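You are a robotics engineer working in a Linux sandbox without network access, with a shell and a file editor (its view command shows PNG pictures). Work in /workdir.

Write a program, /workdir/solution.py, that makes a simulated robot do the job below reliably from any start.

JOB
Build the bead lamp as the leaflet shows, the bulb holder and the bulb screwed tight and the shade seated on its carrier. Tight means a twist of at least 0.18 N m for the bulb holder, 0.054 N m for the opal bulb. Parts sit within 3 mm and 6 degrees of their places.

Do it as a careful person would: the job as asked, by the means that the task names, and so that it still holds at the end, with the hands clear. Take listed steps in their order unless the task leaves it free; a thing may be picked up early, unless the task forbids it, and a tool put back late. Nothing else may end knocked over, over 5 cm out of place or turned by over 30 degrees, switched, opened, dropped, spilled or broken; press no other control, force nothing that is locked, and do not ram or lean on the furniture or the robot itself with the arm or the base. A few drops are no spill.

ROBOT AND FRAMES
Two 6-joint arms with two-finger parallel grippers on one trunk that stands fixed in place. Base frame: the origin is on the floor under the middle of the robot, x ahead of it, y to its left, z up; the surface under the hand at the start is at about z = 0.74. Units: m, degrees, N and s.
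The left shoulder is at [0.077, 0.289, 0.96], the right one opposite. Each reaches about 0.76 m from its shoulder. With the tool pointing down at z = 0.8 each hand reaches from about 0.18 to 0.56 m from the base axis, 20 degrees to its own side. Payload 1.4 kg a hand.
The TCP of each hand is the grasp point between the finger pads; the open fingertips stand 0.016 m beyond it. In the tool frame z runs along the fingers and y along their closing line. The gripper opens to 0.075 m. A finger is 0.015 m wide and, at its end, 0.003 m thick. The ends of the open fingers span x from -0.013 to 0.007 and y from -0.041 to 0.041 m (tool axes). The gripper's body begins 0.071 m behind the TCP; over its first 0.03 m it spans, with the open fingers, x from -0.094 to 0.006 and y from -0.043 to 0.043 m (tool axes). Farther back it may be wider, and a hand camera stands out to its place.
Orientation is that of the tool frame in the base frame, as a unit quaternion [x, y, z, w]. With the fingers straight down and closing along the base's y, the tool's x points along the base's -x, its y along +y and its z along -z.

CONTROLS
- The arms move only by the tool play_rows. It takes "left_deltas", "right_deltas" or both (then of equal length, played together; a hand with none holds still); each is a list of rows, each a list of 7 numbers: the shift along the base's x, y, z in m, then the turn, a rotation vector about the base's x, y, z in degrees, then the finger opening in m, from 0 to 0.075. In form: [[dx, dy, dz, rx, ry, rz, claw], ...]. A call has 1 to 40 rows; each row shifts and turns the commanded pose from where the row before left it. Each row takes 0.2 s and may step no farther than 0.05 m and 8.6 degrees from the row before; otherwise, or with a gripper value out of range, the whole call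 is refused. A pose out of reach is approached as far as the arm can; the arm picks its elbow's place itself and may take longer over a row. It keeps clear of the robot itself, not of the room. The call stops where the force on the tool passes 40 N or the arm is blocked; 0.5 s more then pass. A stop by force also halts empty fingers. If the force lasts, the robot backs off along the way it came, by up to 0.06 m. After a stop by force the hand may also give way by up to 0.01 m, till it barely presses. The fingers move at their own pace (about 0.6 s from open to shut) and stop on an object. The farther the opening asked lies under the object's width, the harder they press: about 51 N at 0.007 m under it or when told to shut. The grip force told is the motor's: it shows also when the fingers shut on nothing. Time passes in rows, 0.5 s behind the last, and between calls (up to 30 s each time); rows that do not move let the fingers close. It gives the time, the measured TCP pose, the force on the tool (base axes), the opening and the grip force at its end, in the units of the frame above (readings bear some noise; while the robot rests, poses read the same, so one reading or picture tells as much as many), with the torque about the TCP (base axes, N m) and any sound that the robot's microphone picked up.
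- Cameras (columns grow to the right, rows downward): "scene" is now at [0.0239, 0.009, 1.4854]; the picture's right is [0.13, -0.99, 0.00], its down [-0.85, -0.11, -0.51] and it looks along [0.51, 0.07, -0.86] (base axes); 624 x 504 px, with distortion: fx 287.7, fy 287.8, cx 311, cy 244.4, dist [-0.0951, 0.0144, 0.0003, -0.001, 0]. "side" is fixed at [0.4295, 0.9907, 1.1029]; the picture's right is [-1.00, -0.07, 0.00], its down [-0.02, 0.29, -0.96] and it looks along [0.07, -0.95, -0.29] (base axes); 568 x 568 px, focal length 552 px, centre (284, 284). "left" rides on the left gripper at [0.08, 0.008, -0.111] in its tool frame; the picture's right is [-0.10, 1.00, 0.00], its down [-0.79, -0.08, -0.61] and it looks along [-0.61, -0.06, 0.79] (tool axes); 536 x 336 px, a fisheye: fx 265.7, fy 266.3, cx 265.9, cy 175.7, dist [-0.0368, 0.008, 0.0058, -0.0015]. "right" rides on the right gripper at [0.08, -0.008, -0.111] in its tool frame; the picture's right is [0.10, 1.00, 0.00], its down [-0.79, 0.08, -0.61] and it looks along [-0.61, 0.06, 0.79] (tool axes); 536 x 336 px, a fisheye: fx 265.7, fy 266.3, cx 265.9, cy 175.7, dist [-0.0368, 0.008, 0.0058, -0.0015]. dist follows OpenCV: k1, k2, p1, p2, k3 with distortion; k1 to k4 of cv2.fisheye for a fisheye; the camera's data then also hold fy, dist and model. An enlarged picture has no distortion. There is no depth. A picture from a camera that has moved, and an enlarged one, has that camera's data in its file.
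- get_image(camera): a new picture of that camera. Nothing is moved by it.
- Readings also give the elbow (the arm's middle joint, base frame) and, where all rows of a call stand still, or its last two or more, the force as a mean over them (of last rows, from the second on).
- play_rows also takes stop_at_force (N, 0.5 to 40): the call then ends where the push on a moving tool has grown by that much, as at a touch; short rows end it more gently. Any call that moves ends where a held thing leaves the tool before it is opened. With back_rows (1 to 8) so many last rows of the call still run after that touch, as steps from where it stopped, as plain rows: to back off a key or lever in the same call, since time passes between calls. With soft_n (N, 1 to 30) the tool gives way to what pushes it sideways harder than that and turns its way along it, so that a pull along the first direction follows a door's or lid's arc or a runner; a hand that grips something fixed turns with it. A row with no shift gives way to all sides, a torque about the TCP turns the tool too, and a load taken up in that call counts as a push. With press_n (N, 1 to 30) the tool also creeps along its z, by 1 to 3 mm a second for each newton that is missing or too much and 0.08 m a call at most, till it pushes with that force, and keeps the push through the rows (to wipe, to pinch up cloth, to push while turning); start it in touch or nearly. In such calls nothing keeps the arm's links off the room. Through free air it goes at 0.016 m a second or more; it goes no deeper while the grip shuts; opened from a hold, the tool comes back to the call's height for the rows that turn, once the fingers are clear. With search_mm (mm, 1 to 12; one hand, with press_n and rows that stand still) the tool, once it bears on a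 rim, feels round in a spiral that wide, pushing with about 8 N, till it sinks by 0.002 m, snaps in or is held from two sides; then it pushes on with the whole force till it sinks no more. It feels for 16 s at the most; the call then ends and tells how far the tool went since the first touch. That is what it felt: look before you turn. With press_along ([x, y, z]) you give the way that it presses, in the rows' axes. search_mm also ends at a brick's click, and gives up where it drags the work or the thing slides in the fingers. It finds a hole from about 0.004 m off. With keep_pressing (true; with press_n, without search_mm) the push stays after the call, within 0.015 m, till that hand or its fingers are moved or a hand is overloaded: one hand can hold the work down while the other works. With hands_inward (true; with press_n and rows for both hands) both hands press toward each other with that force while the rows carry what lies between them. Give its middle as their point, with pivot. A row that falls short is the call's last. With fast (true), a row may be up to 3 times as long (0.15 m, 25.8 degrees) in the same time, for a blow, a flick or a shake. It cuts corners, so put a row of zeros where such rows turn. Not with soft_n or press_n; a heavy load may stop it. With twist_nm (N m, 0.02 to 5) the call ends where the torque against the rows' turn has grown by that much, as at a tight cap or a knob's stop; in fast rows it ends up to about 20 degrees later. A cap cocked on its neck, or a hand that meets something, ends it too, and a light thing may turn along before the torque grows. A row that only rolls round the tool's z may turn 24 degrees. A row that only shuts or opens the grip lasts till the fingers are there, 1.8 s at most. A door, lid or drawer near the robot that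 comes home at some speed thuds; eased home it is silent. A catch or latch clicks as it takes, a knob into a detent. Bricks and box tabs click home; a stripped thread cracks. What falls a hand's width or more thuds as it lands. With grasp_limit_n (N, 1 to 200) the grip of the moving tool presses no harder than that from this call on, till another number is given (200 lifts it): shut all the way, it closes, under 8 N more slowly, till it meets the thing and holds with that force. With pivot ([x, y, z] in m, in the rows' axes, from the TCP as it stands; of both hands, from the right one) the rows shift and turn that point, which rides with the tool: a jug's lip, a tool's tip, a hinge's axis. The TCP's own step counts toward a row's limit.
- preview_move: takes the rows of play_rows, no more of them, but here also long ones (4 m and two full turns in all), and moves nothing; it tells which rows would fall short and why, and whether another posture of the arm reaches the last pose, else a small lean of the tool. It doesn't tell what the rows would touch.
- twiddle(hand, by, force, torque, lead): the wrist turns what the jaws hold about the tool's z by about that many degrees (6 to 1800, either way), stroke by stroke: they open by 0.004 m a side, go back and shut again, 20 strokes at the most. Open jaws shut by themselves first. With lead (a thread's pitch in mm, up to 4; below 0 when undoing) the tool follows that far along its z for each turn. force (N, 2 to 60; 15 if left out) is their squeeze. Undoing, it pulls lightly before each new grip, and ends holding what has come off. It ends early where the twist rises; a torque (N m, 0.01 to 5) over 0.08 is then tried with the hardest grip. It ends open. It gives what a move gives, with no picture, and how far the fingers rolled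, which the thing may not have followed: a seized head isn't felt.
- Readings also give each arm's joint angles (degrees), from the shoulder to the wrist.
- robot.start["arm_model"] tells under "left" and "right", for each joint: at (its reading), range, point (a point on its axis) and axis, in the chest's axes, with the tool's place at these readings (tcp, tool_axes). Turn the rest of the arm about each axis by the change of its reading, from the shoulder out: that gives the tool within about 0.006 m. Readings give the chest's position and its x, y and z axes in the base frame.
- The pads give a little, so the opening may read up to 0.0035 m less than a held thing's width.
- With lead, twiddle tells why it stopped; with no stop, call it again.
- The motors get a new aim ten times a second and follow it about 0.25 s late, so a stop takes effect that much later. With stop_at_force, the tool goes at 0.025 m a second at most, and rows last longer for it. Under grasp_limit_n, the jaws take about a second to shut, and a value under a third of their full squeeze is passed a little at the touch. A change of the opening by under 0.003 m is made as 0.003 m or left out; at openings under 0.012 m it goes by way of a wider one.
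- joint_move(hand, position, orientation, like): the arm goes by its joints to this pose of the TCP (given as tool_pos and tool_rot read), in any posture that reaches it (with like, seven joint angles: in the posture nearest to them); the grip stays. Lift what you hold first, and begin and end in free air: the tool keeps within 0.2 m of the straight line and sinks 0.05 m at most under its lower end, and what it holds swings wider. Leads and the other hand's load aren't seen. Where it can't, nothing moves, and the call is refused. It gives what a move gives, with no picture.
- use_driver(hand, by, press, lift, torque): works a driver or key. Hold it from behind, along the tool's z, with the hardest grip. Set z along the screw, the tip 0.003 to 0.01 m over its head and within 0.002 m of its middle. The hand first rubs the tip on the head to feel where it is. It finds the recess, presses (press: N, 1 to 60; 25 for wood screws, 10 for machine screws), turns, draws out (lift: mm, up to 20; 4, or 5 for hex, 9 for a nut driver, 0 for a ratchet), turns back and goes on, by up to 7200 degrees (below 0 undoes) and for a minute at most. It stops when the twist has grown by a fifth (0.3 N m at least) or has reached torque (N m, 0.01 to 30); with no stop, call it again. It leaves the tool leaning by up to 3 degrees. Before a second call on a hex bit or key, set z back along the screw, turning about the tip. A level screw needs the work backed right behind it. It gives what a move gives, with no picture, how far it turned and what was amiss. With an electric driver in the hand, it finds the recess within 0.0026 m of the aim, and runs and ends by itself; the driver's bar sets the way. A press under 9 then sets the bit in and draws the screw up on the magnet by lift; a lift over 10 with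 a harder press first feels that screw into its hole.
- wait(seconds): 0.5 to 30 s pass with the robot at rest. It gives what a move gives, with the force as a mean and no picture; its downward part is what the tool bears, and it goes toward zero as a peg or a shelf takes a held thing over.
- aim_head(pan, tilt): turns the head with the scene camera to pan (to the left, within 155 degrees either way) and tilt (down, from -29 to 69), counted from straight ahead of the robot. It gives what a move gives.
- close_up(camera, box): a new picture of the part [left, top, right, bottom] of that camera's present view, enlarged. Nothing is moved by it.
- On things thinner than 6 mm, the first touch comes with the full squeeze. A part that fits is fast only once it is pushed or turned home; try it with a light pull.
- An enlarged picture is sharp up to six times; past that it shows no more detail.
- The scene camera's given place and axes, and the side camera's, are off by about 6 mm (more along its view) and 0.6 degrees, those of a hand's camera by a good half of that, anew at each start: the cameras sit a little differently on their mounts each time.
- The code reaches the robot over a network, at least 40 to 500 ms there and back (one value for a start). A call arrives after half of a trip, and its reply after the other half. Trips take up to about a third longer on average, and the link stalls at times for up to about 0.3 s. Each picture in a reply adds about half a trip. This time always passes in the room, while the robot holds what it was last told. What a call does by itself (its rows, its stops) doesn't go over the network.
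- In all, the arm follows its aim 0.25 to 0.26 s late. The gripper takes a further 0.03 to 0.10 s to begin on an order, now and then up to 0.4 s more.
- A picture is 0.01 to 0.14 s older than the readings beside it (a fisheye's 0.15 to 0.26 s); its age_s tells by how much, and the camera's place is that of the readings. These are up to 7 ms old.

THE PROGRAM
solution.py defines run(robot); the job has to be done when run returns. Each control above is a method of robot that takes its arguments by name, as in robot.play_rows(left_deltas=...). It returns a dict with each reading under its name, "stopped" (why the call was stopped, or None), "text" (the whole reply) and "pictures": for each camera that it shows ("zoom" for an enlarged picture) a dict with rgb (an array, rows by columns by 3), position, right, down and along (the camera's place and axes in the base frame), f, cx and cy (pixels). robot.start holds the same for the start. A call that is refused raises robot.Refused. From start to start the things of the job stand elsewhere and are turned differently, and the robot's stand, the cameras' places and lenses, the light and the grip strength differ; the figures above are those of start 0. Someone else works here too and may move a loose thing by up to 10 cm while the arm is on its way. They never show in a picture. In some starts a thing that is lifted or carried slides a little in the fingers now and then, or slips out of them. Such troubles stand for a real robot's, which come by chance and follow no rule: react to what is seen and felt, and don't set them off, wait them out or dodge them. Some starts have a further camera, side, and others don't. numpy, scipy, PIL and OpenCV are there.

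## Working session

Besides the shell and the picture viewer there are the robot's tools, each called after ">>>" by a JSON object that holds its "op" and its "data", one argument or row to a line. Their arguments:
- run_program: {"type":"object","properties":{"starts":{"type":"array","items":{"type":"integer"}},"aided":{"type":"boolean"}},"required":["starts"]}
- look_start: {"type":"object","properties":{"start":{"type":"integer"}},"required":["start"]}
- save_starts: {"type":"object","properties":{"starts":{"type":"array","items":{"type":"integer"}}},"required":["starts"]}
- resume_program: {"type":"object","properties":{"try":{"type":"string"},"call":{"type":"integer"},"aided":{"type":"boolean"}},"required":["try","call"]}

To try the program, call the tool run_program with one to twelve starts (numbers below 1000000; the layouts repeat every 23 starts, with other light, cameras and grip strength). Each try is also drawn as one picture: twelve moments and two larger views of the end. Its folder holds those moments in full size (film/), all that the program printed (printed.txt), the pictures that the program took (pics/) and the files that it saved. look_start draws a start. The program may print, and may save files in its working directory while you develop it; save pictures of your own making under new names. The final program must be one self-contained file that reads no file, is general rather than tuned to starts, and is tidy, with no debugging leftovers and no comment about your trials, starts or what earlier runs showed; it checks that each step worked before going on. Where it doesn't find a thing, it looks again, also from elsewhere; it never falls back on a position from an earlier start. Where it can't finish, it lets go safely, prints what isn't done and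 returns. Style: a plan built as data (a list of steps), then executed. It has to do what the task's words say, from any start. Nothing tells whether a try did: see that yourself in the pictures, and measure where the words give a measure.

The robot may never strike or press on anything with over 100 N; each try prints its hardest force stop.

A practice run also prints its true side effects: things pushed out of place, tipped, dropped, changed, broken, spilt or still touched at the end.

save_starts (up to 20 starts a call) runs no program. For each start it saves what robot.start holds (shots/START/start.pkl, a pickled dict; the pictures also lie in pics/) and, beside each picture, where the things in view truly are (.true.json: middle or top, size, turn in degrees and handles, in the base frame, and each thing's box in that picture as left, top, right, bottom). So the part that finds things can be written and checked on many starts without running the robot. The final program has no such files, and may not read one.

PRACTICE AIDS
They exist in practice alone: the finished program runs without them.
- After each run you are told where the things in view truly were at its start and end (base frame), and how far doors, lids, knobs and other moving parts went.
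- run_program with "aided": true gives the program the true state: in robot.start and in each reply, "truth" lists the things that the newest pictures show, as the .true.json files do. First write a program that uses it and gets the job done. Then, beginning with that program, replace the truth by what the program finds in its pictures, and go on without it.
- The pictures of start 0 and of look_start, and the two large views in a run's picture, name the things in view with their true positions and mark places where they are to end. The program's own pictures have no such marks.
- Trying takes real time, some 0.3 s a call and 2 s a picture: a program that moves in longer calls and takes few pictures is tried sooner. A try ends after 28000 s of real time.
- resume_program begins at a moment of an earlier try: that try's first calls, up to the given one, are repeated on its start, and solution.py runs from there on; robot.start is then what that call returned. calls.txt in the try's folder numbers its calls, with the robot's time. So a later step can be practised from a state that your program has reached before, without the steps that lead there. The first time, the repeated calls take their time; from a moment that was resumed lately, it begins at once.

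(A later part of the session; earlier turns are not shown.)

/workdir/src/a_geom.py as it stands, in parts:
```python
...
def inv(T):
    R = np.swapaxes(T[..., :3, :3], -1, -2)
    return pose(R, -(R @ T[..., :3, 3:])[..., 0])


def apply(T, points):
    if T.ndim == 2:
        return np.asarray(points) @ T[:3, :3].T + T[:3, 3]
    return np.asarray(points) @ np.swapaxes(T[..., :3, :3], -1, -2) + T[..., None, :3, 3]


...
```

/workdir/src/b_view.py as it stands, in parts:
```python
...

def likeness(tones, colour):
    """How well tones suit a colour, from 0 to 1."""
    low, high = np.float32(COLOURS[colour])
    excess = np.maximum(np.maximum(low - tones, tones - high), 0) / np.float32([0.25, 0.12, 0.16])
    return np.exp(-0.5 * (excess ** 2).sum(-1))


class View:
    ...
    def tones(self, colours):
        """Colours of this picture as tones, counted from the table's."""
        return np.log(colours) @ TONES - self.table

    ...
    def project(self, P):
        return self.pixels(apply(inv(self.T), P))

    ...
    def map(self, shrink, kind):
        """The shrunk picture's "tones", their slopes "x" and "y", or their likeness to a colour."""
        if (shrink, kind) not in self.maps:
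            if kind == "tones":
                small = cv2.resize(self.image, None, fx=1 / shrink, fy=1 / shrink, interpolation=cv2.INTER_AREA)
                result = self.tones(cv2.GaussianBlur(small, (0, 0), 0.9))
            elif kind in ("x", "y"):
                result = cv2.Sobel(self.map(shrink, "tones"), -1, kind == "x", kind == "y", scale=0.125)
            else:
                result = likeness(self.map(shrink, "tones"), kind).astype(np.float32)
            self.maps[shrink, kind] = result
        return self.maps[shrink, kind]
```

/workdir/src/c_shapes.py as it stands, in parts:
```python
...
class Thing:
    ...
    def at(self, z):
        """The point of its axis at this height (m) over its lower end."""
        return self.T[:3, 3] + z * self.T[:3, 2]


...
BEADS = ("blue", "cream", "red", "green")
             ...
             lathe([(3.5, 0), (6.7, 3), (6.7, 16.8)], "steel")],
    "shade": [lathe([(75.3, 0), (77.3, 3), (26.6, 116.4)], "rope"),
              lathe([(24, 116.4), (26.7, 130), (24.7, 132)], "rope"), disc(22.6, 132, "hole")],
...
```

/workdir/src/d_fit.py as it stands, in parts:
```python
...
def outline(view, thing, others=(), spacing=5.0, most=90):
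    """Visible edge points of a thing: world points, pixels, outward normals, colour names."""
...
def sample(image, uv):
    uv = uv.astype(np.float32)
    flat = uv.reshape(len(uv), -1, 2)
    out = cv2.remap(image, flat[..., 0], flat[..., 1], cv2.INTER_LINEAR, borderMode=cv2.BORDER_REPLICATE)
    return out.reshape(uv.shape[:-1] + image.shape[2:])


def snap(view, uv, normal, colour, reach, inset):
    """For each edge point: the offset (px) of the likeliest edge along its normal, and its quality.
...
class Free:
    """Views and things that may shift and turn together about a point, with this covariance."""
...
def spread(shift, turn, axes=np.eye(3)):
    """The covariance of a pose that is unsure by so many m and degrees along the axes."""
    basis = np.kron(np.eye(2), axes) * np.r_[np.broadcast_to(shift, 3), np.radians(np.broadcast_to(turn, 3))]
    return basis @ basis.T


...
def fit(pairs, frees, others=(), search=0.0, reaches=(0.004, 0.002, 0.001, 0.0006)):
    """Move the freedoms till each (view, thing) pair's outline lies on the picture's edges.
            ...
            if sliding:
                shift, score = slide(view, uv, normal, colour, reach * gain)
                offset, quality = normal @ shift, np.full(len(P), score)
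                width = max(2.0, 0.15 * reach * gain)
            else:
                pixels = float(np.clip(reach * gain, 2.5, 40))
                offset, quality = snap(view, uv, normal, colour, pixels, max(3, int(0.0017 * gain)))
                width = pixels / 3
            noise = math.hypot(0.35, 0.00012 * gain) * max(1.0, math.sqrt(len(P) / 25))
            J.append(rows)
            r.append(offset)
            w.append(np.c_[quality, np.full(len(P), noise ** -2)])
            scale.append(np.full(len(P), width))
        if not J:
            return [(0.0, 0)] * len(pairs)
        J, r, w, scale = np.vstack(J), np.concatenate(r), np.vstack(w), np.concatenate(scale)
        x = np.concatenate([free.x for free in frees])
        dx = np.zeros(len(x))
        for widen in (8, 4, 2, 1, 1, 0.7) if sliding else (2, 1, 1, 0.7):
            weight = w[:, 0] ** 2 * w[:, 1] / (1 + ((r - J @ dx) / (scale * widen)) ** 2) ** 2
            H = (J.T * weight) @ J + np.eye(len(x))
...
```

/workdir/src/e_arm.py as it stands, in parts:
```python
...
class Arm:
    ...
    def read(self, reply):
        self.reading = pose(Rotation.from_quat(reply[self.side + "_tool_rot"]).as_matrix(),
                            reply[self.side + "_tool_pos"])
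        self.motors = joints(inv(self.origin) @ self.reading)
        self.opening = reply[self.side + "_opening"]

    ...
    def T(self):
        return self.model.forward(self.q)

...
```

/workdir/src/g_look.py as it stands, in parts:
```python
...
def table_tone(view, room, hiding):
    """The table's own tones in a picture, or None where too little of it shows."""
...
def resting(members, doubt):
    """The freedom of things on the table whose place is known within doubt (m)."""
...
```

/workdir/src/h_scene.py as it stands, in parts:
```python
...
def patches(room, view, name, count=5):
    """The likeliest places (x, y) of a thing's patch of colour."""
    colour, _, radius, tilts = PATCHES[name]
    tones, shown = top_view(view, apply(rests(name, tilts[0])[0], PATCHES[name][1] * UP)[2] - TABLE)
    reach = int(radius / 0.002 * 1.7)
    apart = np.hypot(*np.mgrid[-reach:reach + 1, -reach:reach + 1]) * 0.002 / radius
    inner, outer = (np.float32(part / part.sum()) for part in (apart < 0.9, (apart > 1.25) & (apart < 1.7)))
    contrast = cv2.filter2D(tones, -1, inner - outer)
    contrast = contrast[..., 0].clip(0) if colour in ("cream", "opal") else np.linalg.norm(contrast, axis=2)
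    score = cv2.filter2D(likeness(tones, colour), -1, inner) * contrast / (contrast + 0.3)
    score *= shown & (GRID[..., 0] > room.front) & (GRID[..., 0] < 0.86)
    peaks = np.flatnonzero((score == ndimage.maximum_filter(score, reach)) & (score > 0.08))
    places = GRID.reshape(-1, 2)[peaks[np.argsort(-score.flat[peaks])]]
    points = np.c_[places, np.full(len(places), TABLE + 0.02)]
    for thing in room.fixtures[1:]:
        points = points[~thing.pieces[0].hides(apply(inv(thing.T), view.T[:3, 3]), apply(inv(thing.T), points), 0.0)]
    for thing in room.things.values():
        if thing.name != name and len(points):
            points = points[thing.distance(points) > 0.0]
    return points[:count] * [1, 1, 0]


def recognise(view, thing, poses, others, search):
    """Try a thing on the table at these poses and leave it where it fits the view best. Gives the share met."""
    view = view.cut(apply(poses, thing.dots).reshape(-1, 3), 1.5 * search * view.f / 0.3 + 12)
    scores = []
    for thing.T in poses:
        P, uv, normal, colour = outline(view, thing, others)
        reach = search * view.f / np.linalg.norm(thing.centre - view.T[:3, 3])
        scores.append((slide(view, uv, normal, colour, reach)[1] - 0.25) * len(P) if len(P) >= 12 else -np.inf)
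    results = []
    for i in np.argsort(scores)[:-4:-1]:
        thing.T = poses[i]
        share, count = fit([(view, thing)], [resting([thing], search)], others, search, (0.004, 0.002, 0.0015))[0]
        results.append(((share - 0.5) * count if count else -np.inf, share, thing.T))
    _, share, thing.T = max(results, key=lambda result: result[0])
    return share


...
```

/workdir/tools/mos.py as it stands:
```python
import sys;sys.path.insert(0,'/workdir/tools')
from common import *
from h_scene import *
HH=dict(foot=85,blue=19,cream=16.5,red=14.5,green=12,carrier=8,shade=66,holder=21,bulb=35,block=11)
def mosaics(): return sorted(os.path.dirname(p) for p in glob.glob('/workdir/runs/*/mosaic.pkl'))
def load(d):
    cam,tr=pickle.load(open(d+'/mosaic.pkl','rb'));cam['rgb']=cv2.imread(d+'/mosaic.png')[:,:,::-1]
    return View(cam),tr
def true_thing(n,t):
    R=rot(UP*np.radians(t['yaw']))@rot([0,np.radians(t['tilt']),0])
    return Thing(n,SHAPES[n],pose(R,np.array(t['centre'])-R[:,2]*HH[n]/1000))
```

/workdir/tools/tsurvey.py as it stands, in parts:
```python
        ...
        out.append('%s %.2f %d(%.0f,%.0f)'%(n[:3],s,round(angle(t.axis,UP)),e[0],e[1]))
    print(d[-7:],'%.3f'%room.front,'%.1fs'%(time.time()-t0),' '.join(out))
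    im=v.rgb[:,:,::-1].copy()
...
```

```bash
cd /workdir && sed -i 's/kind == "x", kind == "y", scale/int(kind == "x"), int(kind == "y"), scale/' src/b_view.py && timeout 500 python3 tools/tsurvey.py 0 12
```

```text
start23 0.244 6.7s foo 0.97 0(-9,4) sha 0.64 0(-8,3) blu 0.57 0(-9,5) red 0.79 0(-8,5) gre 0.85 0(-8,5) blo 1.00 0(-8,4) bul 0.85 71(-8,6) cream NONE hol 0.96 90(-9,4) car 0.94 0(-8,6)
start24 0.212 4.7s foo 0.96 0(1,3) sha 0.91 0(-0,6) blu 0.61 0(-2,-1) red 0.57 90(-2,3) gre 0.56 0(1,1) blo 0.80 0(0,4) bul 1.00 71(4,2) cream NONE hol 1.00 90(-1,1) car 0.94 0(-2,-3)
start25 0.298 7.0s foo 0.72 0(0,2) sha 0.59 0(6,-5) blu 0.64 0(-1,1) red 0.88 0(1,4) gre 0.85 0(-0,1) blo 1.00 0(3,-0) bul 0.84 71(4,2) cream NONE hol 0.93 90(0,-1) car 0.94 0(-3,4)
start26 0.198 7.5s foo 0.77 0(-10,-12) sha 0.58 0(-10,-16) blu 0.74 0(-6,-8) red 0.60 0(-8,-8) gre 0.90 0(-6,-11) blo 0.98 0(-10,-12) bul 0.77 71(-13,-12) cream NONE holder NONE car 0.95 0(-4,-8)
start27 0.306 5.8s foo 0.91 0(4,-9) sha 0.69 0(7,-7) blue NONE red 0.66 0(3,-10) gre 0.73 0(4,-10) blo 1.00 0(7,-9) bul 0.88 102(1,-5) cream NONE hol 0.92 90(6,-8) car 0.89 0(3,-13)
start28 0.264 4.3s foo 0.94 0(12,5) sha 0.85 0(11,6) blu 0.62 90(5,-1) red NONE gre 0.83 0(12,5) blo 0.96 0(12,5) bul 0.80 71(11,6) cream NONE hol 0.85 90(12,5) car 0.94 0(11,1)
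start29 0.220 5.7s foo 0.78 0(9,11) shade NONE blu 0.76 0(9,13) red 0.86 0(12,14) gre 0.65 0(9,11) blo 0.95 0(10,11) bul 0.92 71(10,11) cream NONE hol 0.91 90(11,12) car 0.94 0(10,15)
start30 0.312 8.0s foo 0.81 0(13,-3) sha 0.58 0(12,-5) blu 0.58 0(12,-2) red 0.74 0(14,-2) gre 0.88 0(13,-2) blo 1.00 0(0,0) bul 0.82 71(16,-4) cream NONE hol 0.89 90(14,-3) car 0.98 0(15,-2)
start31 0.296 8.8s foo 0.63 0(-6,5) sha 0.73 0(-1,11) blue NONE red NONE gre 0.62 0(-3,6) blo 0.69 0(-8,8) bulb NONE cream NONE hol 0.96 90(-5,14) car 0.86 0(-15,-9)
start32 0.262 6.9s foo 0.95 0(7,-1) sha 0.87 0(5,5) blu 0.58 0(6,-3) red NONE gre 0.69 0(7,-2) blo 0.98 0(6,2) bul 0.78 71(2,0) cream NONE hol 0.96 90(7,1) car 0.96 0(7,-5)
start33 0.196 9.5s foo 0.55 0(-20,-7) sha 0.63 0(-18,3) blue NONE red NONE gre 0.74 0(-28,-8) blo 0.59 0(-25,-2) bul 0.59 71(-19,-2) cream NONE hol 0.67 90(-23,-6) car 0.83 0(-21,-16)
start34 0.208 7.3s foo 0.82 0(-2,-4) sha 0.59 0(-1,-8) blue NONE red 0.72 0(-1,-3) gre 0.92 0(-1,-1) blo 0.98 0(-1,-5) bul 0.81 71(-1,-5) cream NONE hol 0.93 90(-1,-5) car 0.96 0(-0,-1)
```

View /workdir/view/a.png

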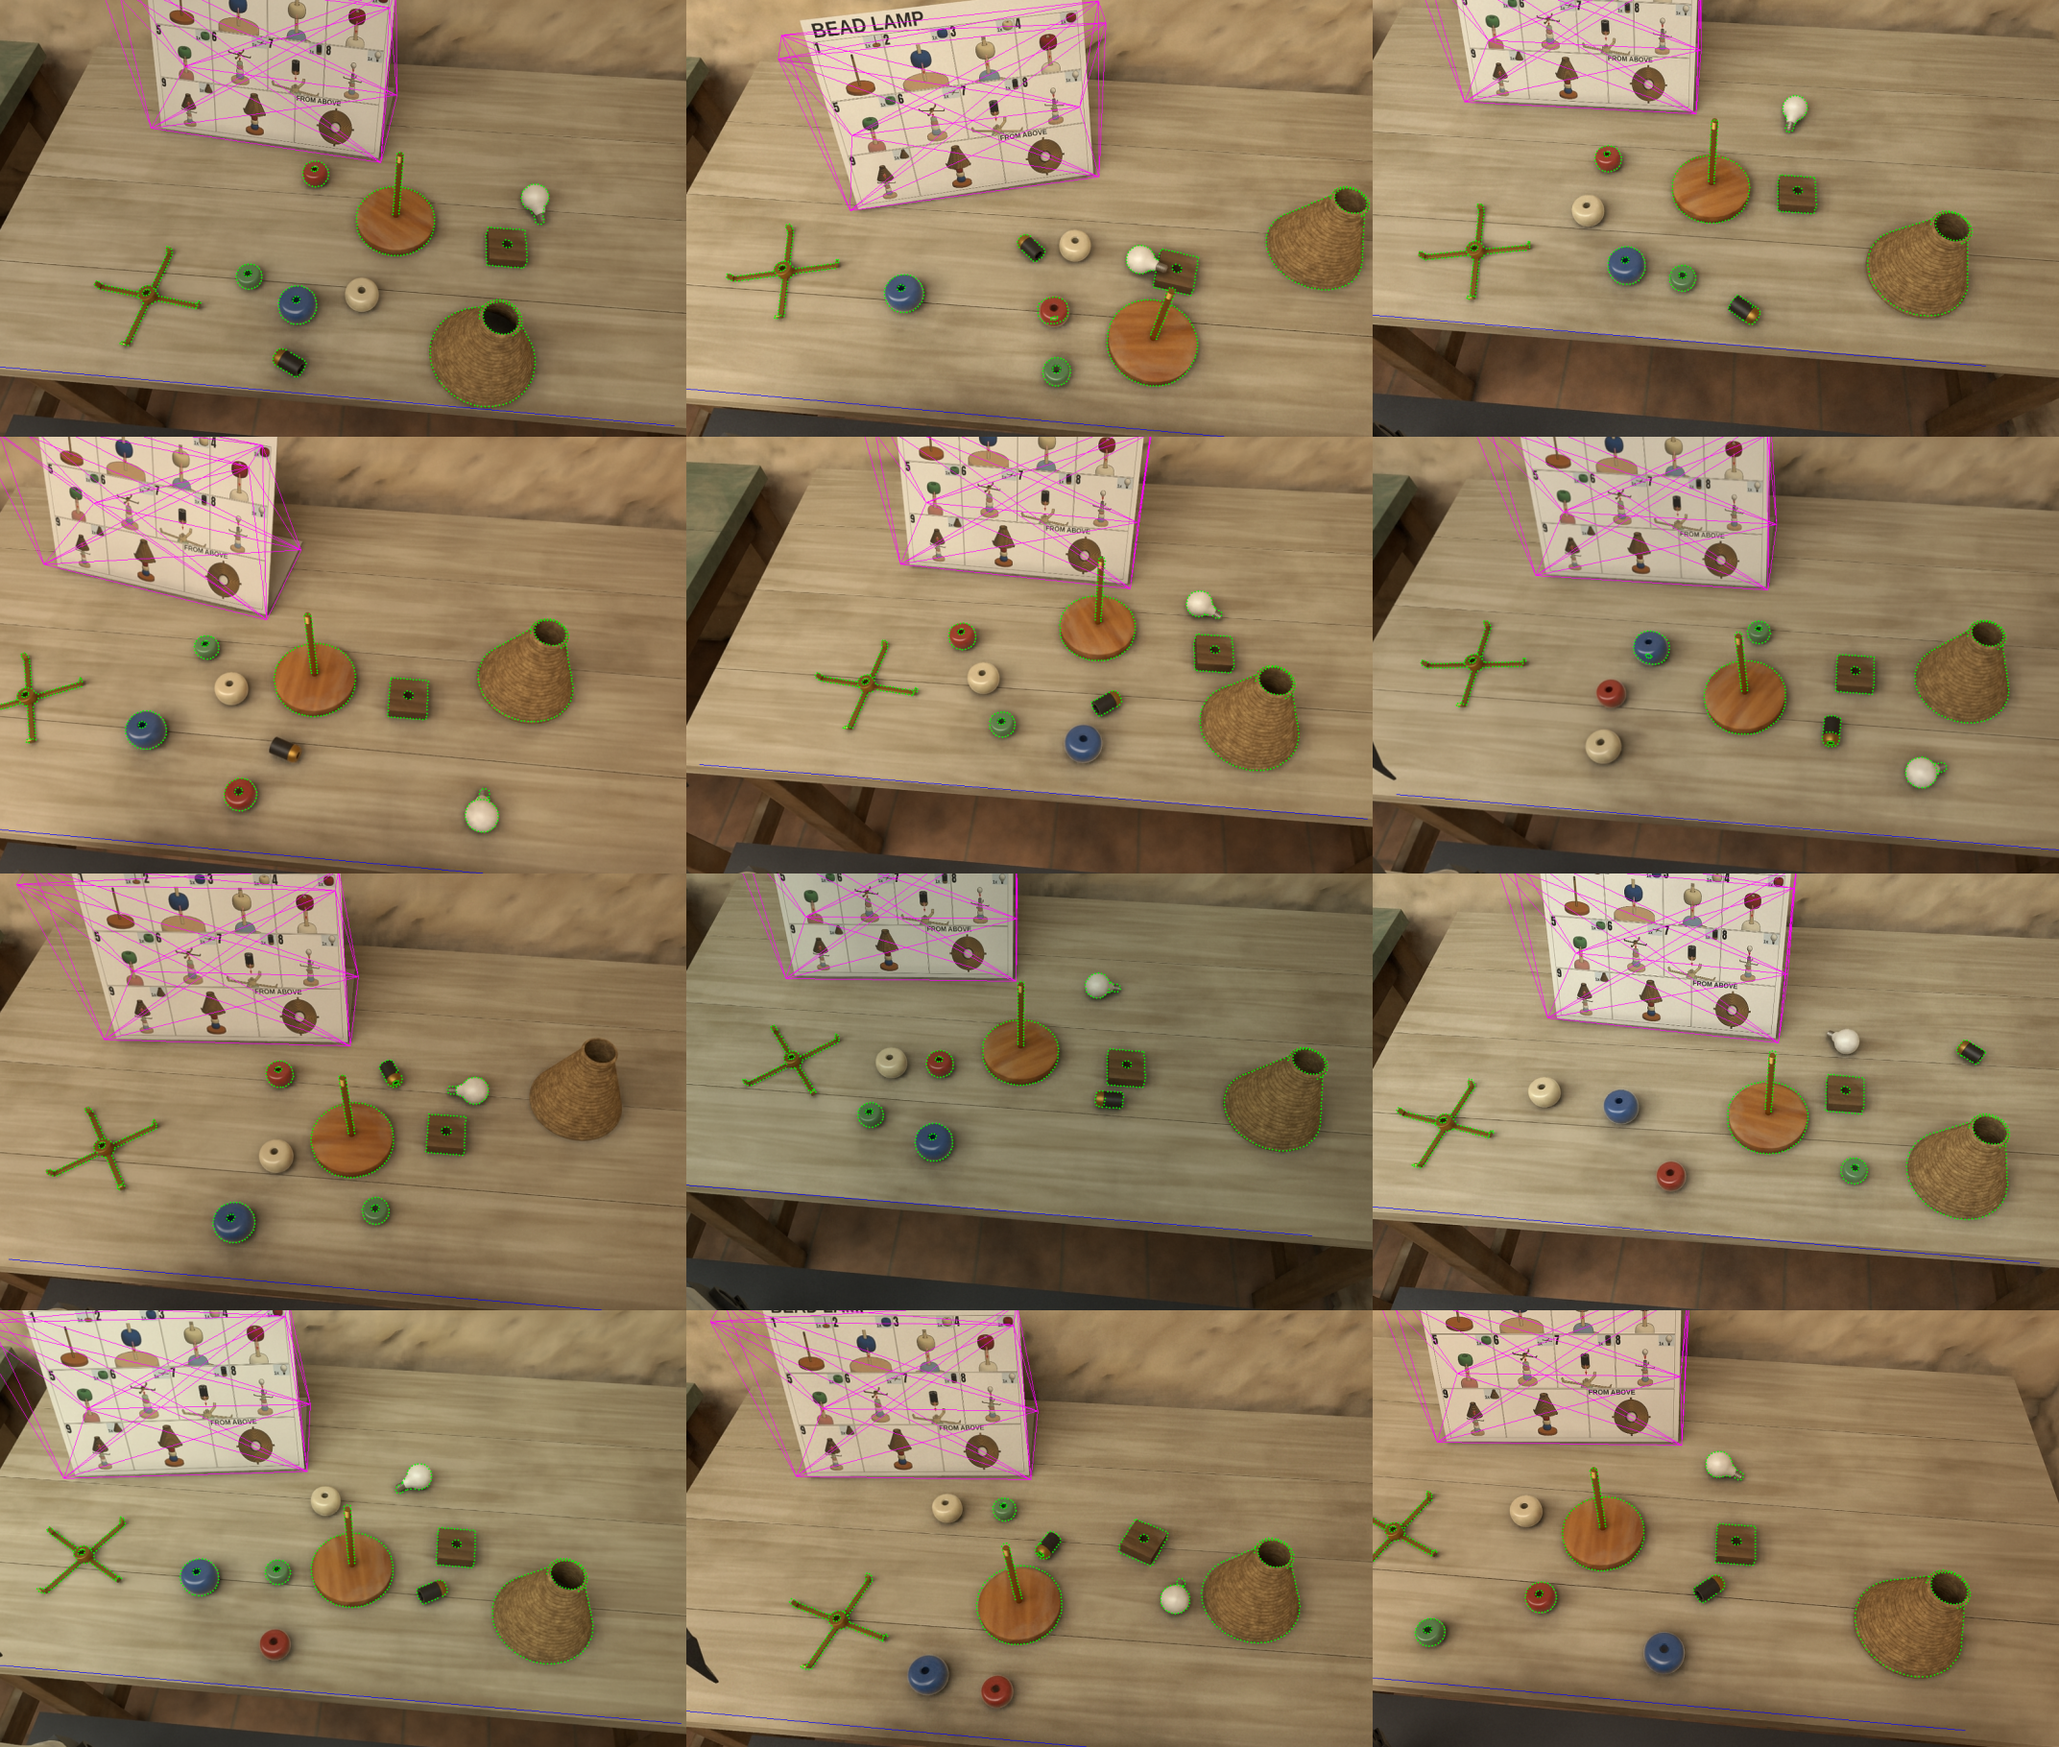

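```bash
cd /workdir && cat > /tmp/t3.py <<'E'
import sys;sys.path.insert(0,'/workdir/tools')
from mos import *
class R: pass
rows=[]
for d in [mosaics()[i] for i in (0,4,8)]:
    v,tr=load(d)
    room=R();room.front=0.3;room.things={};room.fixtures=[]
    v.table=table_tone(v,room,[])
    th=[true_thing(n,tr[n]) for n in tr]
    big=[t for t in th if t.name in('foot','carrier','block','green','red')]
    fit([(v,t) for t in big],[Free([v],v.T[:3,3],spread(0.008,0.7))]+[resting([t],0.001) for t in big],th,0.03,(0.008,0.004,0.002,0.0015))
    row=[]
    for t in th:
        if t.name not in BEADS+('shade',): continue
        r=fit([(v,t)],[resting([t],0.002)],th,0,(0.004,0.002,0.0015))
        P,uv,nn,col=outline(v,t,th);off,q=snap(v,uv,nn,col,2.5,3)
        print(t.name,r,'off',np.percentile(off[col!='hole'],[10,50,90]).round(2),'q',np.percentile(q,[10,30,50]).round(2),np.percentile(v.tones(sample(v.image,(uv-3*nn)[col!='hole'])),[10,90],axis=0).round(2).tolist())
        c=v.project(t.centre).round().astype(int);h=42 if t.name!='shade' else 105;k=210//h
        im=cv2.resize(v.rgb[c[1]-h:c[1]+h,c[0]-h:c[0]+h,::-1].copy(),None,fx=k,fy=k,interpolation=cv2.INTER_CUBIC)
        for p,qq in zip(uv,q): cv2.circle(im,tuple(((p-c+h+.5)*k).astype(int).tolist()),1,(0,255,0) if qq>.3 else (0,0,255),-1)
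        row.append(im)
    rows.append(np.hstack(row))
cv2.imwrite('/workdir/view/a.png',np.vstack(rows))
E
rm -f view/a.png; python3 /tmp/t3.py
```

```text
blue [(0.5, 46)] off [-3.29 -1.58 -0.  ] q [0.84 0.87 0.9 ] [[-0.54, -0.6, -1.01], [-0.41, -0.14, -0.42]]
cream [(1.0, 41)] off [-0.17 -0.04  0.11] q [0.78 0.8  0.82] [[-0.09, -0.02, 0.02], [0.19, 0.06, 0.14]]
red [(0.7941176470588235, 34)] off [-1.75 -0.64 -0.06] q [0.88 0.91 0.92] [[-0.76, 0.87, -0.06], [-0.44, 1.21, 0.13]]
green [(0.7878787878787878, 33)] off [-1.29 -0.46  0.12] q [0.83 0.86 0.89] [[-0.6, -0.72, 0.29], [-0.28, -0.49, 0.38]]
shade [(0.6571428571428571, 140)] off [-0.16  0.53  2.16] q [0.82 0.84 0.85] [[-0.6, 0.23, 0.34], [-0.26, 0.33, 0.5]]
blue [(0.5434782608695652, 46)] off [-3.05 -1.21 -0.09] q [0.85 0.88 0.9 ] [[-0.58, -0.54, -0.98], [-0.42, -0.16, -0.45]]
cream [(1.0, 39)] off [-0.21 -0.01  0.18] q [0.72 0.75 0.79] [[-0.23, -0.02, 0.01], [0.23, 0.07, 0.16]]
red [(0.7647058823529411, 34)] off [-1.22 -0.65 -0.01] q [0.87 0.9  0.92] [[-0.75, 0.8, 0.06], [-0.52, 1.31, 0.12]]
green [(0.8484848484848485, 33)] off [-1.15 -0.55  0.09] q [0.83 0.86 0.88] [[-0.6, -0.73, 0.3], [-0.3, -0.5, 0.39]]
shade [(0.6106870229007634, 131)] off [-0.36  0.52  2.44] q [0.82 0.84 0.85] [[-0.64, 0.24, 0.37], [-0.34, 0.33, 0.52]]
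blue [(0.6511627906976745, 43)] off [-2.06 -0.79 -0.2 ] q [0.81 0.88 0.9 ] [[-0.6, -0.56, -1.0], [-0.36, -0.2, -0.47]]
cream [(1.0, 39)] off [-0.38 -0.06  0.1 ] q [0.74 0.76 0.79] [[-0.29, -0.03, 0.01], [0.26, 0.08, 0.17]]
red [(0.5675675675675675, 37)] off [-1.57 -1.18  0.11] q [0.88 0.9  0.91] [[-0.73, 0.78, 0.06], [-0.55, 1.37, 0.14]]
green [(0.7878787878787878, 33)] off [-1.18 -0.36  0.15] q [0.84 0.86 0.88] [[-0.52, -0.76, 0.31], [-0.35, -0.56, 0.42]]
shade [(0.6641221374045801, 131)] off [-0.12  0.31  1.86] q [0.83 0.85 0.86] [[-0.65, 0.24, 0.34], [-0.34, 0.33, 0.51]]
```

View /workdir/view/a.png

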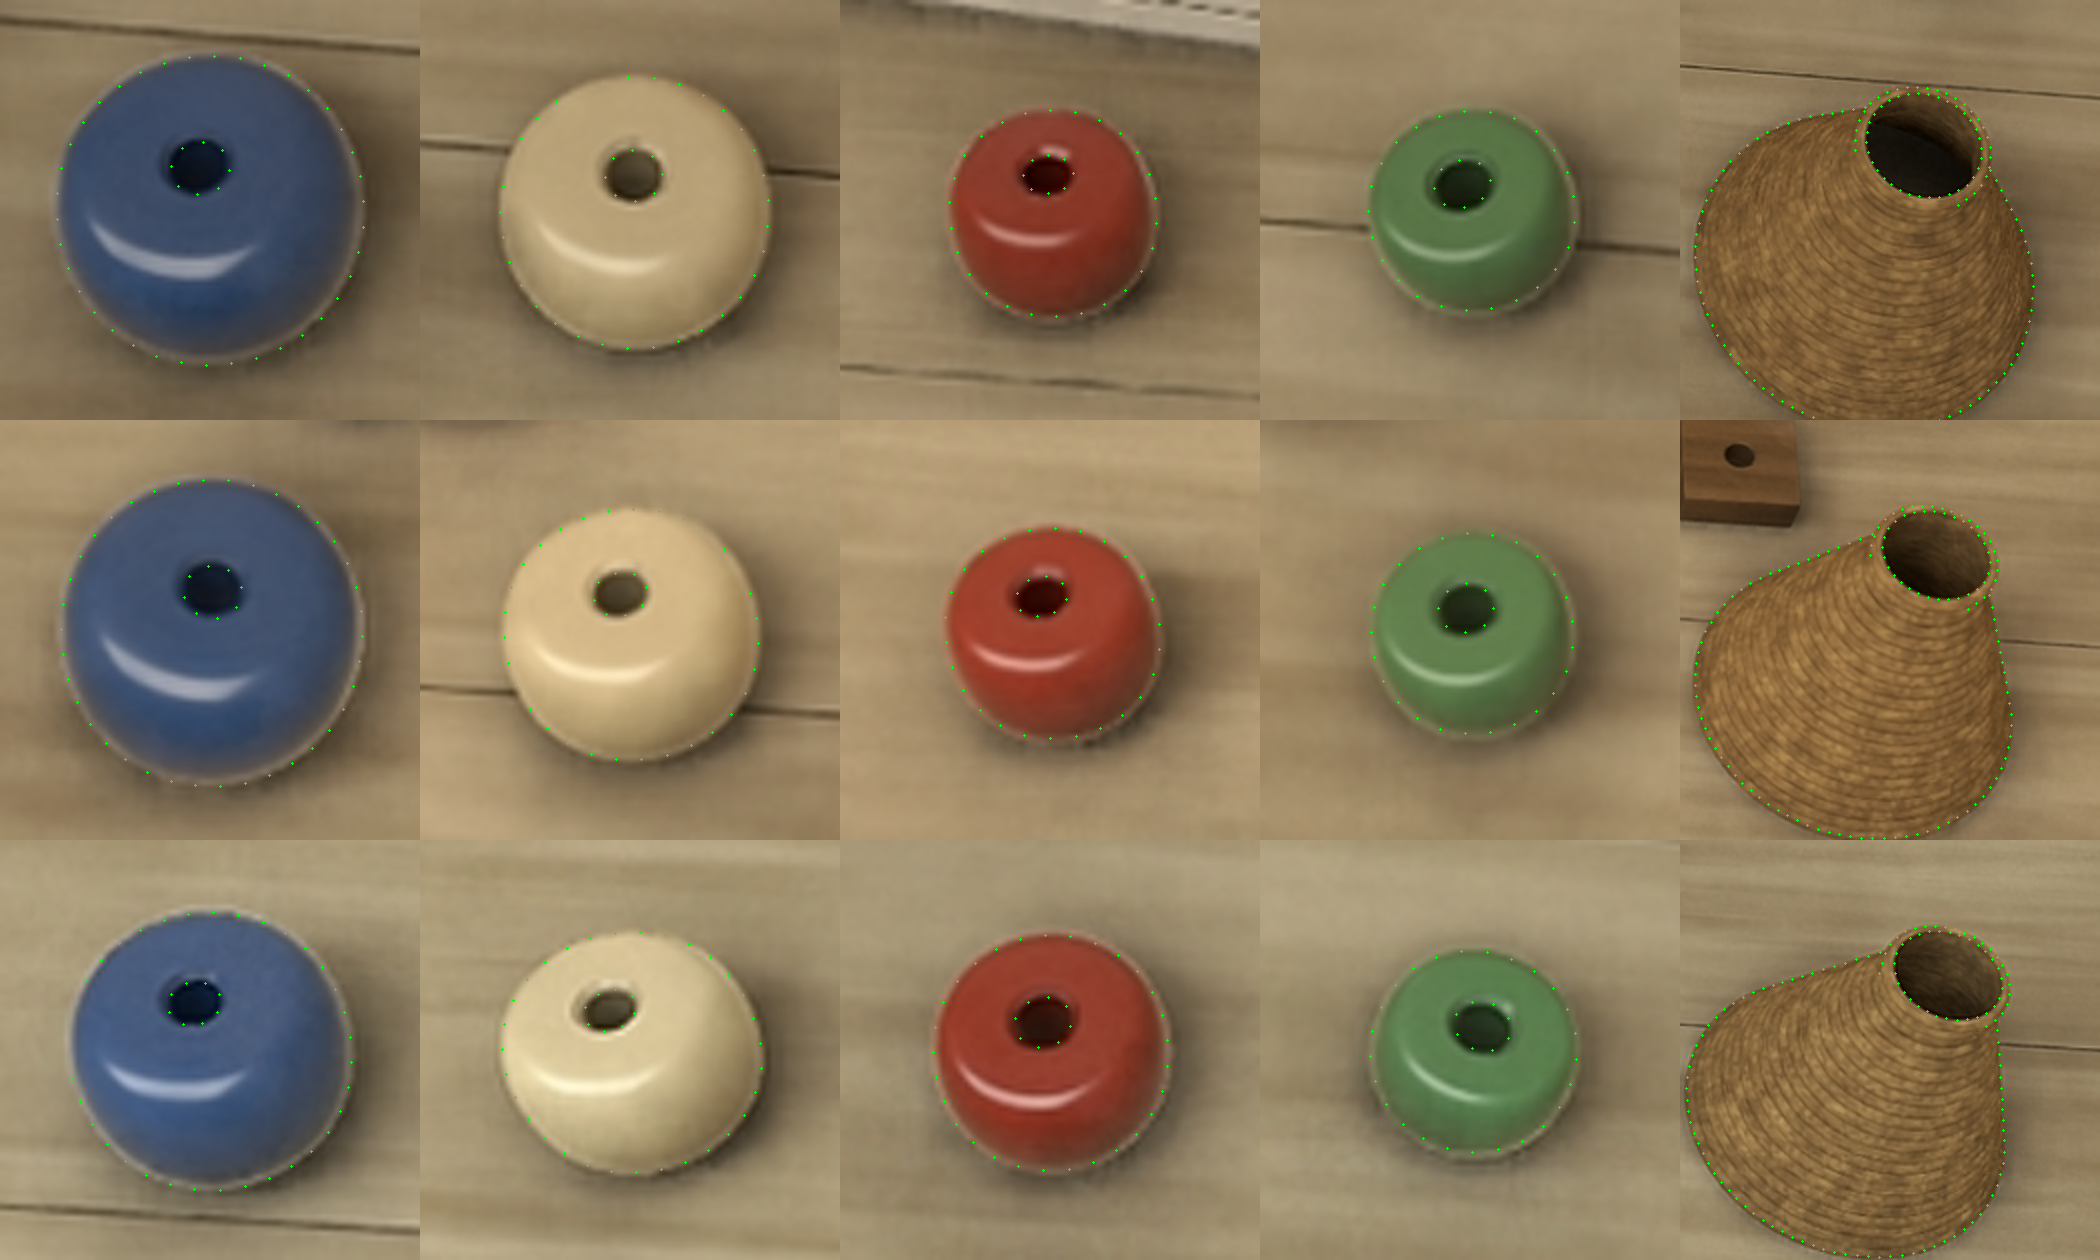

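```bash
cd /workdir && cat > /tmp/t4.py <<'E'
import sys;sys.path.insert(0,'/workdir/tools')
from mos import *
class R: pass
D=[]
for d in mosaics():
    v,tr=load(d)
    room=R();room.front=0.2;room.things={};room.fixtures=[]
    v.table=table_tone(v,room,[])
    th={n:true_thing(n,tr[n]) for n in tr};al=list(th.values())
    big=[t for t in al if t.name in('foot','carrier','block','cream')]
    fit([(v,t) for t in big],[Free([v],v.T[:3,3],spread(0.008,0.7))]+[resting([t],0.0004) for t in big],al,0.03,(0.008,0.004,0.002,0.0015))
    t=th['shade'];P,uv,nn,col=outline(v,t,al,3,200);off,q=snap(v,uv,nn,col,4,3);L=apply(inv(t.T),P)
    gain=v.f/np.linalg.norm(P-v.T[:3,3],axis=1)/1000
    D.append(np.c_[L[:,2]*1e3,np.hypot(L[:,0],L[:,1])*1e3,off/gain,q,col=='hole'])
    if len(D)<3: print(patches(room,v,'cream'),tr['cream']['centre'],tr['shade'])
D=np.vstack(D).astype(float);D=D[D[:,3]>.4]
for a,b in zip([-1,1,2.5,3.5,10,20,35,50,65,80,95,110,117,125,131],[1,2.5,3.5,10,20,35,50,65,80,95,110,117,125,131,133]):
    for h in (0,1):
        m=(D[:,0]>a)&(D[:,0]<=b)&(D[:,4]==h)
        if m.any(): print(a,b,h,m.sum(),np.percentile(D[m,2],[20,50,80]).round(2))
E
python3 /tmp/t4.py
```

```text
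[[0.304 0.634 0.   ]
 [0.482 0.634 0.   ]
 [0.414 0.634 0.   ]
 [0.354 0.634 0.   ]
 [0.256 0.358 0.   ]] [0.41, 0.046, 0.756] {'name': 'coiled rope shade', 'centre': [0.332, -0.139, 0.806], 'size': [0.158, 0.158, 0.132], 'yaw': 79.0, 'tilt': 0, 'foot_top_z': [0.74, 0.872]}
[[0.26  0.684 0.   ]
 [0.35  0.684 0.   ]
 [0.444 0.684 0.   ]
 [0.224 0.684 0.   ]
 [0.308 0.634 0.   ]] [0.496, 0.019, 0.756] {'name': 'coiled rope shade', 'centre': [0.533, -0.38, 0.806], 'size': [0.158, 0.158, 0.132], 'yaw': 120.0, 'tilt': 0, 'foot_top_z': [0.74, 0.872]}
-1 1 0 57 [1.06 2.14 2.71]
1 2.5 0 1 [2.81 2.81 2.81]
2.5 3.5 0 1173 [0.2  0.91 1.67]
3.5 10 0 27 [-0.22  0.37  1.12]
10 20 0 49 [-0.46  0.2   1.14]
20 35 0 71 [-0.31  0.34  1.23]
35 50 0 76 [-0.27  0.2   1.11]
50 65 0 70 [-0.28  0.26  1.27]
65 80 0 72 [-0.46  0.26  1.1 ]
80 95 0 68 [-0.48  0.22  1.27]
95 110 0 50 [-0.62  0.33  1.45]
117 125 0 46 [-1.84 -0.64  0.59]
125 131 0 425 [-0.9  -0.09  0.94]
131 133 0 17 [-1.41 -0.79  0.84]
131 133 1 603 [-0.62  0.42  1.6 ]
```

```bash
cd /workdir && python3 - <<'E'
s=open('src/c_shapes.py').read()
s=s.replace("[(75.3, 0), (77.3, 3), (26.6, 116.4)]","[(77.2, 0), (78.3, 2), (26.7, 116.4)]")
open('src/c_shapes.py','w').write(s)

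s=open('src/b_view.py').read()
s=s.replace('''

def likeness(''','''# How far (m) gloss or a rough surface can move the edge that shows from the true outline.
BLUR = {"blue": 0.0016, "red": 0.001, "green": 0.0008, "rope": 0.0006}


def likeness(''',1)
open('src/b_view.py','w').write(s)

s=open('src/d_fit.py').read()
s=s.replace("""            noise = math.hypot(0.35, 0.00012 * gain) * max(1.0, math.sqrt(len(P) / 25))
""","""            blur = np.array([min(BLUR.get(name, 0.0) * gain, 2.5) for name in colour])
            noise = np.hypot(math.hypot(0.35, 0.00012 * gain), 0.7 * blur) * max(1.0, math.sqrt(len(P) / 25))
""").replace("w.append(np.c_[quality, np.full(len(P), noise ** -2)])","w.append(np.c_[quality, noise ** -2])").replace("scale.append(np.full(len(P), width))","scale.append(np.hypot(width, blur))")
open('src/d_fit.py','w').write(s)

s=open('src/h_scene.py').read()
a=s.index("    apart = np.hypot(");b=s.index("    score *= shown")
s=s[:a]+'''    x, y = np.mgrid[-reach:reach + 1, -reach:reach + 1] * 0.002 / radius
    apart, sector = np.hypot(x, y), np.round(np.arctan2(y, x) * 2 / np.pi) % 4
    parts = [apart < 0.9] + [(apart > 1.25) & (apart < 1.7) & (sector == k) for k in range(4)]
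    inner, *outer = (np.float32(part / part.sum()) for part in parts)
    contrast = np.array([cv2.filter2D(tones, -1, inner - part) for part in outer])
    contrast = contrast[..., 0].clip(0) if colour in ("cream", "opal") else np.linalg.norm(contrast, axis=3)
    contrast = np.sort(contrast, 0)[:2].mean(0)
    score = cv2.filter2D(likeness(tones, colour), -1, inner) * contrast / (contrast + 0.3)
'''+s[b:]
s=s.replace("search, (0.004, 0.002, 0.0015))[0]","search, (0.006, 0.004))[0]")
s+='''

def find_head(room, view):
    """Correct the head camera's place by the known sizes of the things, which all rest on the table."""
    things = list(room.things.values())
    frees = [Free([view], view.T[:3, 3], spread(0.007, 0.6))] + [resting([thing], 0.05) for thing in things]
    return fit([(view, thing) for thing in things], frees, things, reaches=(0.004, 0.003, 0.002, 0.0015))
'''
open('src/h_scene.py','w').write(s)
s=open('tools/tsurvey.py').read()
s=s.replace("    print(d[-7:],'%.3f'","""    def err(): 
        E=np.array([(t.at(HH[n]/1000)-tr[n]['centre'])[:2]*1e3 for n,t in room.things.items() if n in tr]);P=np.array([tr[n]['centre'][:2] for n in room.things if n in tr]);P=P-P.mean(0)
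        E=E-E.mean(0);w=(P[:,0]*E[:,1]-P[:,1]*E[:,0]).sum()/(P**2).sum();return np.linalg.norm(E-w*np.c_[-P[:,1],P[:,0]],axis=1).max().round(1)
    e0=err();T0=v.T;r=find_head(room,v);out=[o.split('(')[0] for o in out];out.append('| %s -> %s dz %.1f min %.2f'%(e0,err(),(v.T-T0)[2,3]*1e3,min(r)[0]))
    print(d[-7:],'%.3f'""")
open('tools/tsurvey.py','w').write(s)
E
rm -f view/a.png; timeout 500 python3 tools/tsurvey.py 0 12
```

```text
start23 0.244 5.9s foo 0.97 0 sha 0.97 0 blu 0.91 0 red 1.00 0 gre 1.00 0 blo 1.00 0 bul 0.88 71 cre 1.00 0 hol 0.96 90 car 0.97 0 | 1.4 -> 2.1 dz -2.4 min 0.80
start24 0.212 5.5s foo 1.00 0 sha 0.98 0 blu 0.89 0 red 0.89 0 gre 0.81 0 blo 0.96 0 bul 0.89 102 cre 1.00 0 hol 1.00 90 car 0.96 0 | 4.3 -> 0.9 dz 5.7 min 0.71
start25 0.298 6.7s foo 0.83 0 sha 0.77 0 blu 0.93 0 red 1.00 0 gre 1.00 0 blo 0.89 0 bul 0.84 71 cre 1.00 0 hol 0.93 90 car 0.98 0 | 221.4 -> 220.7 dz -7.0 min 0.15
start26 0.198 5.5s foo 0.97 0 sha 0.84 0 blu 1.00 0 red 1.00 0 gre 1.00 0 blo 1.00 0 bul 0.84 71 cre 1.00 0 hol 0.92 90 car 0.97 0 | 4.1 -> 1.1 dz -6.7 min 0.75
start27 0.306 4.8s foo 0.98 0 sha 0.95 0 blu 0.91 0 red 1.00 0 gre 1.00 0 blo 1.00 0 bul 0.94 102 cre 1.00 0 hol 0.92 90 car 0.95 0 | 5.5 -> 5.4 dz 5.4 min 0.89
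start28 0.264 5.2s foo 0.95 0 sha 0.97 0 blu 0.93 0 red 0.95 0 gre 1.00 0 blo 1.00 0 bul 0.88 71 cre 1.00 0 hol 0.87 90 car 0.94 0 | 3.2 -> 0.9 dz 8.7 min 0.80
start29 0.220 5.4s foo 0.97 0 sha 0.93 0 blu 0.98 0 red 1.00 0 gre 1.00 0 blo 0.98 0 bul 0.92 71 cre 1.00 0 hol 0.94 90 car 0.99 0 | 3.2 -> 0.6 dz -0.8 min 0.66
start30 0.312 4.6s foo 0.90 0 sha 0.92 0 blu 0.91 90 red 1.00 0 gre 1.00 0 blo 1.00 0 bul 0.90 102 cre 1.00 0 hol 0.92 90 car 1.00 0 | 3.9 -> 6.4 dz 3.1 min 0.69
start31 0.296 6.0s foo 0.81 0 sha 0.66 0 blu 0.77 90 red 0.76 90 gre 0.94 0 blo 0.91 0 bul 0.85 71 cre 1.00 0 hol 1.00 90 car 0.92 0 | 11.8 -> 6.2 dz 13.5 min 0.61
start32 0.262 6.1s foo 0.95 0 sha 0.77 0 blu 0.89 0 red 0.82 90 gre 0.94 0 blo 1.00 0 bul 0.97 102 cream NONE hol 0.96 90 car 0.98 0 | 6.0 -> 4.7 dz 12.2 min 0.65
start33 0.196 6.3s foo 0.62 0 sha 0.71 0 blu 0.84 0 red 0.73 0 gre 0.84 0 blo 0.78 0 bul 0.94 71 cre 1.00 0 hol 0.88 91 car 0.89 0 | 10.8 -> 1.0 dz 14.3 min 0.68
start34 0.208 4.9s foo 0.98 0 sha 0.96 0 blu 1.00 0 red 1.00 0 gre 1.00 0 blo 1.00 0 bul 0.88 102 cre 1.00 0 hol 0.93 90 car 0.99 0 | 4.0 -> 5.3 dz -5.8 min 0.82
```

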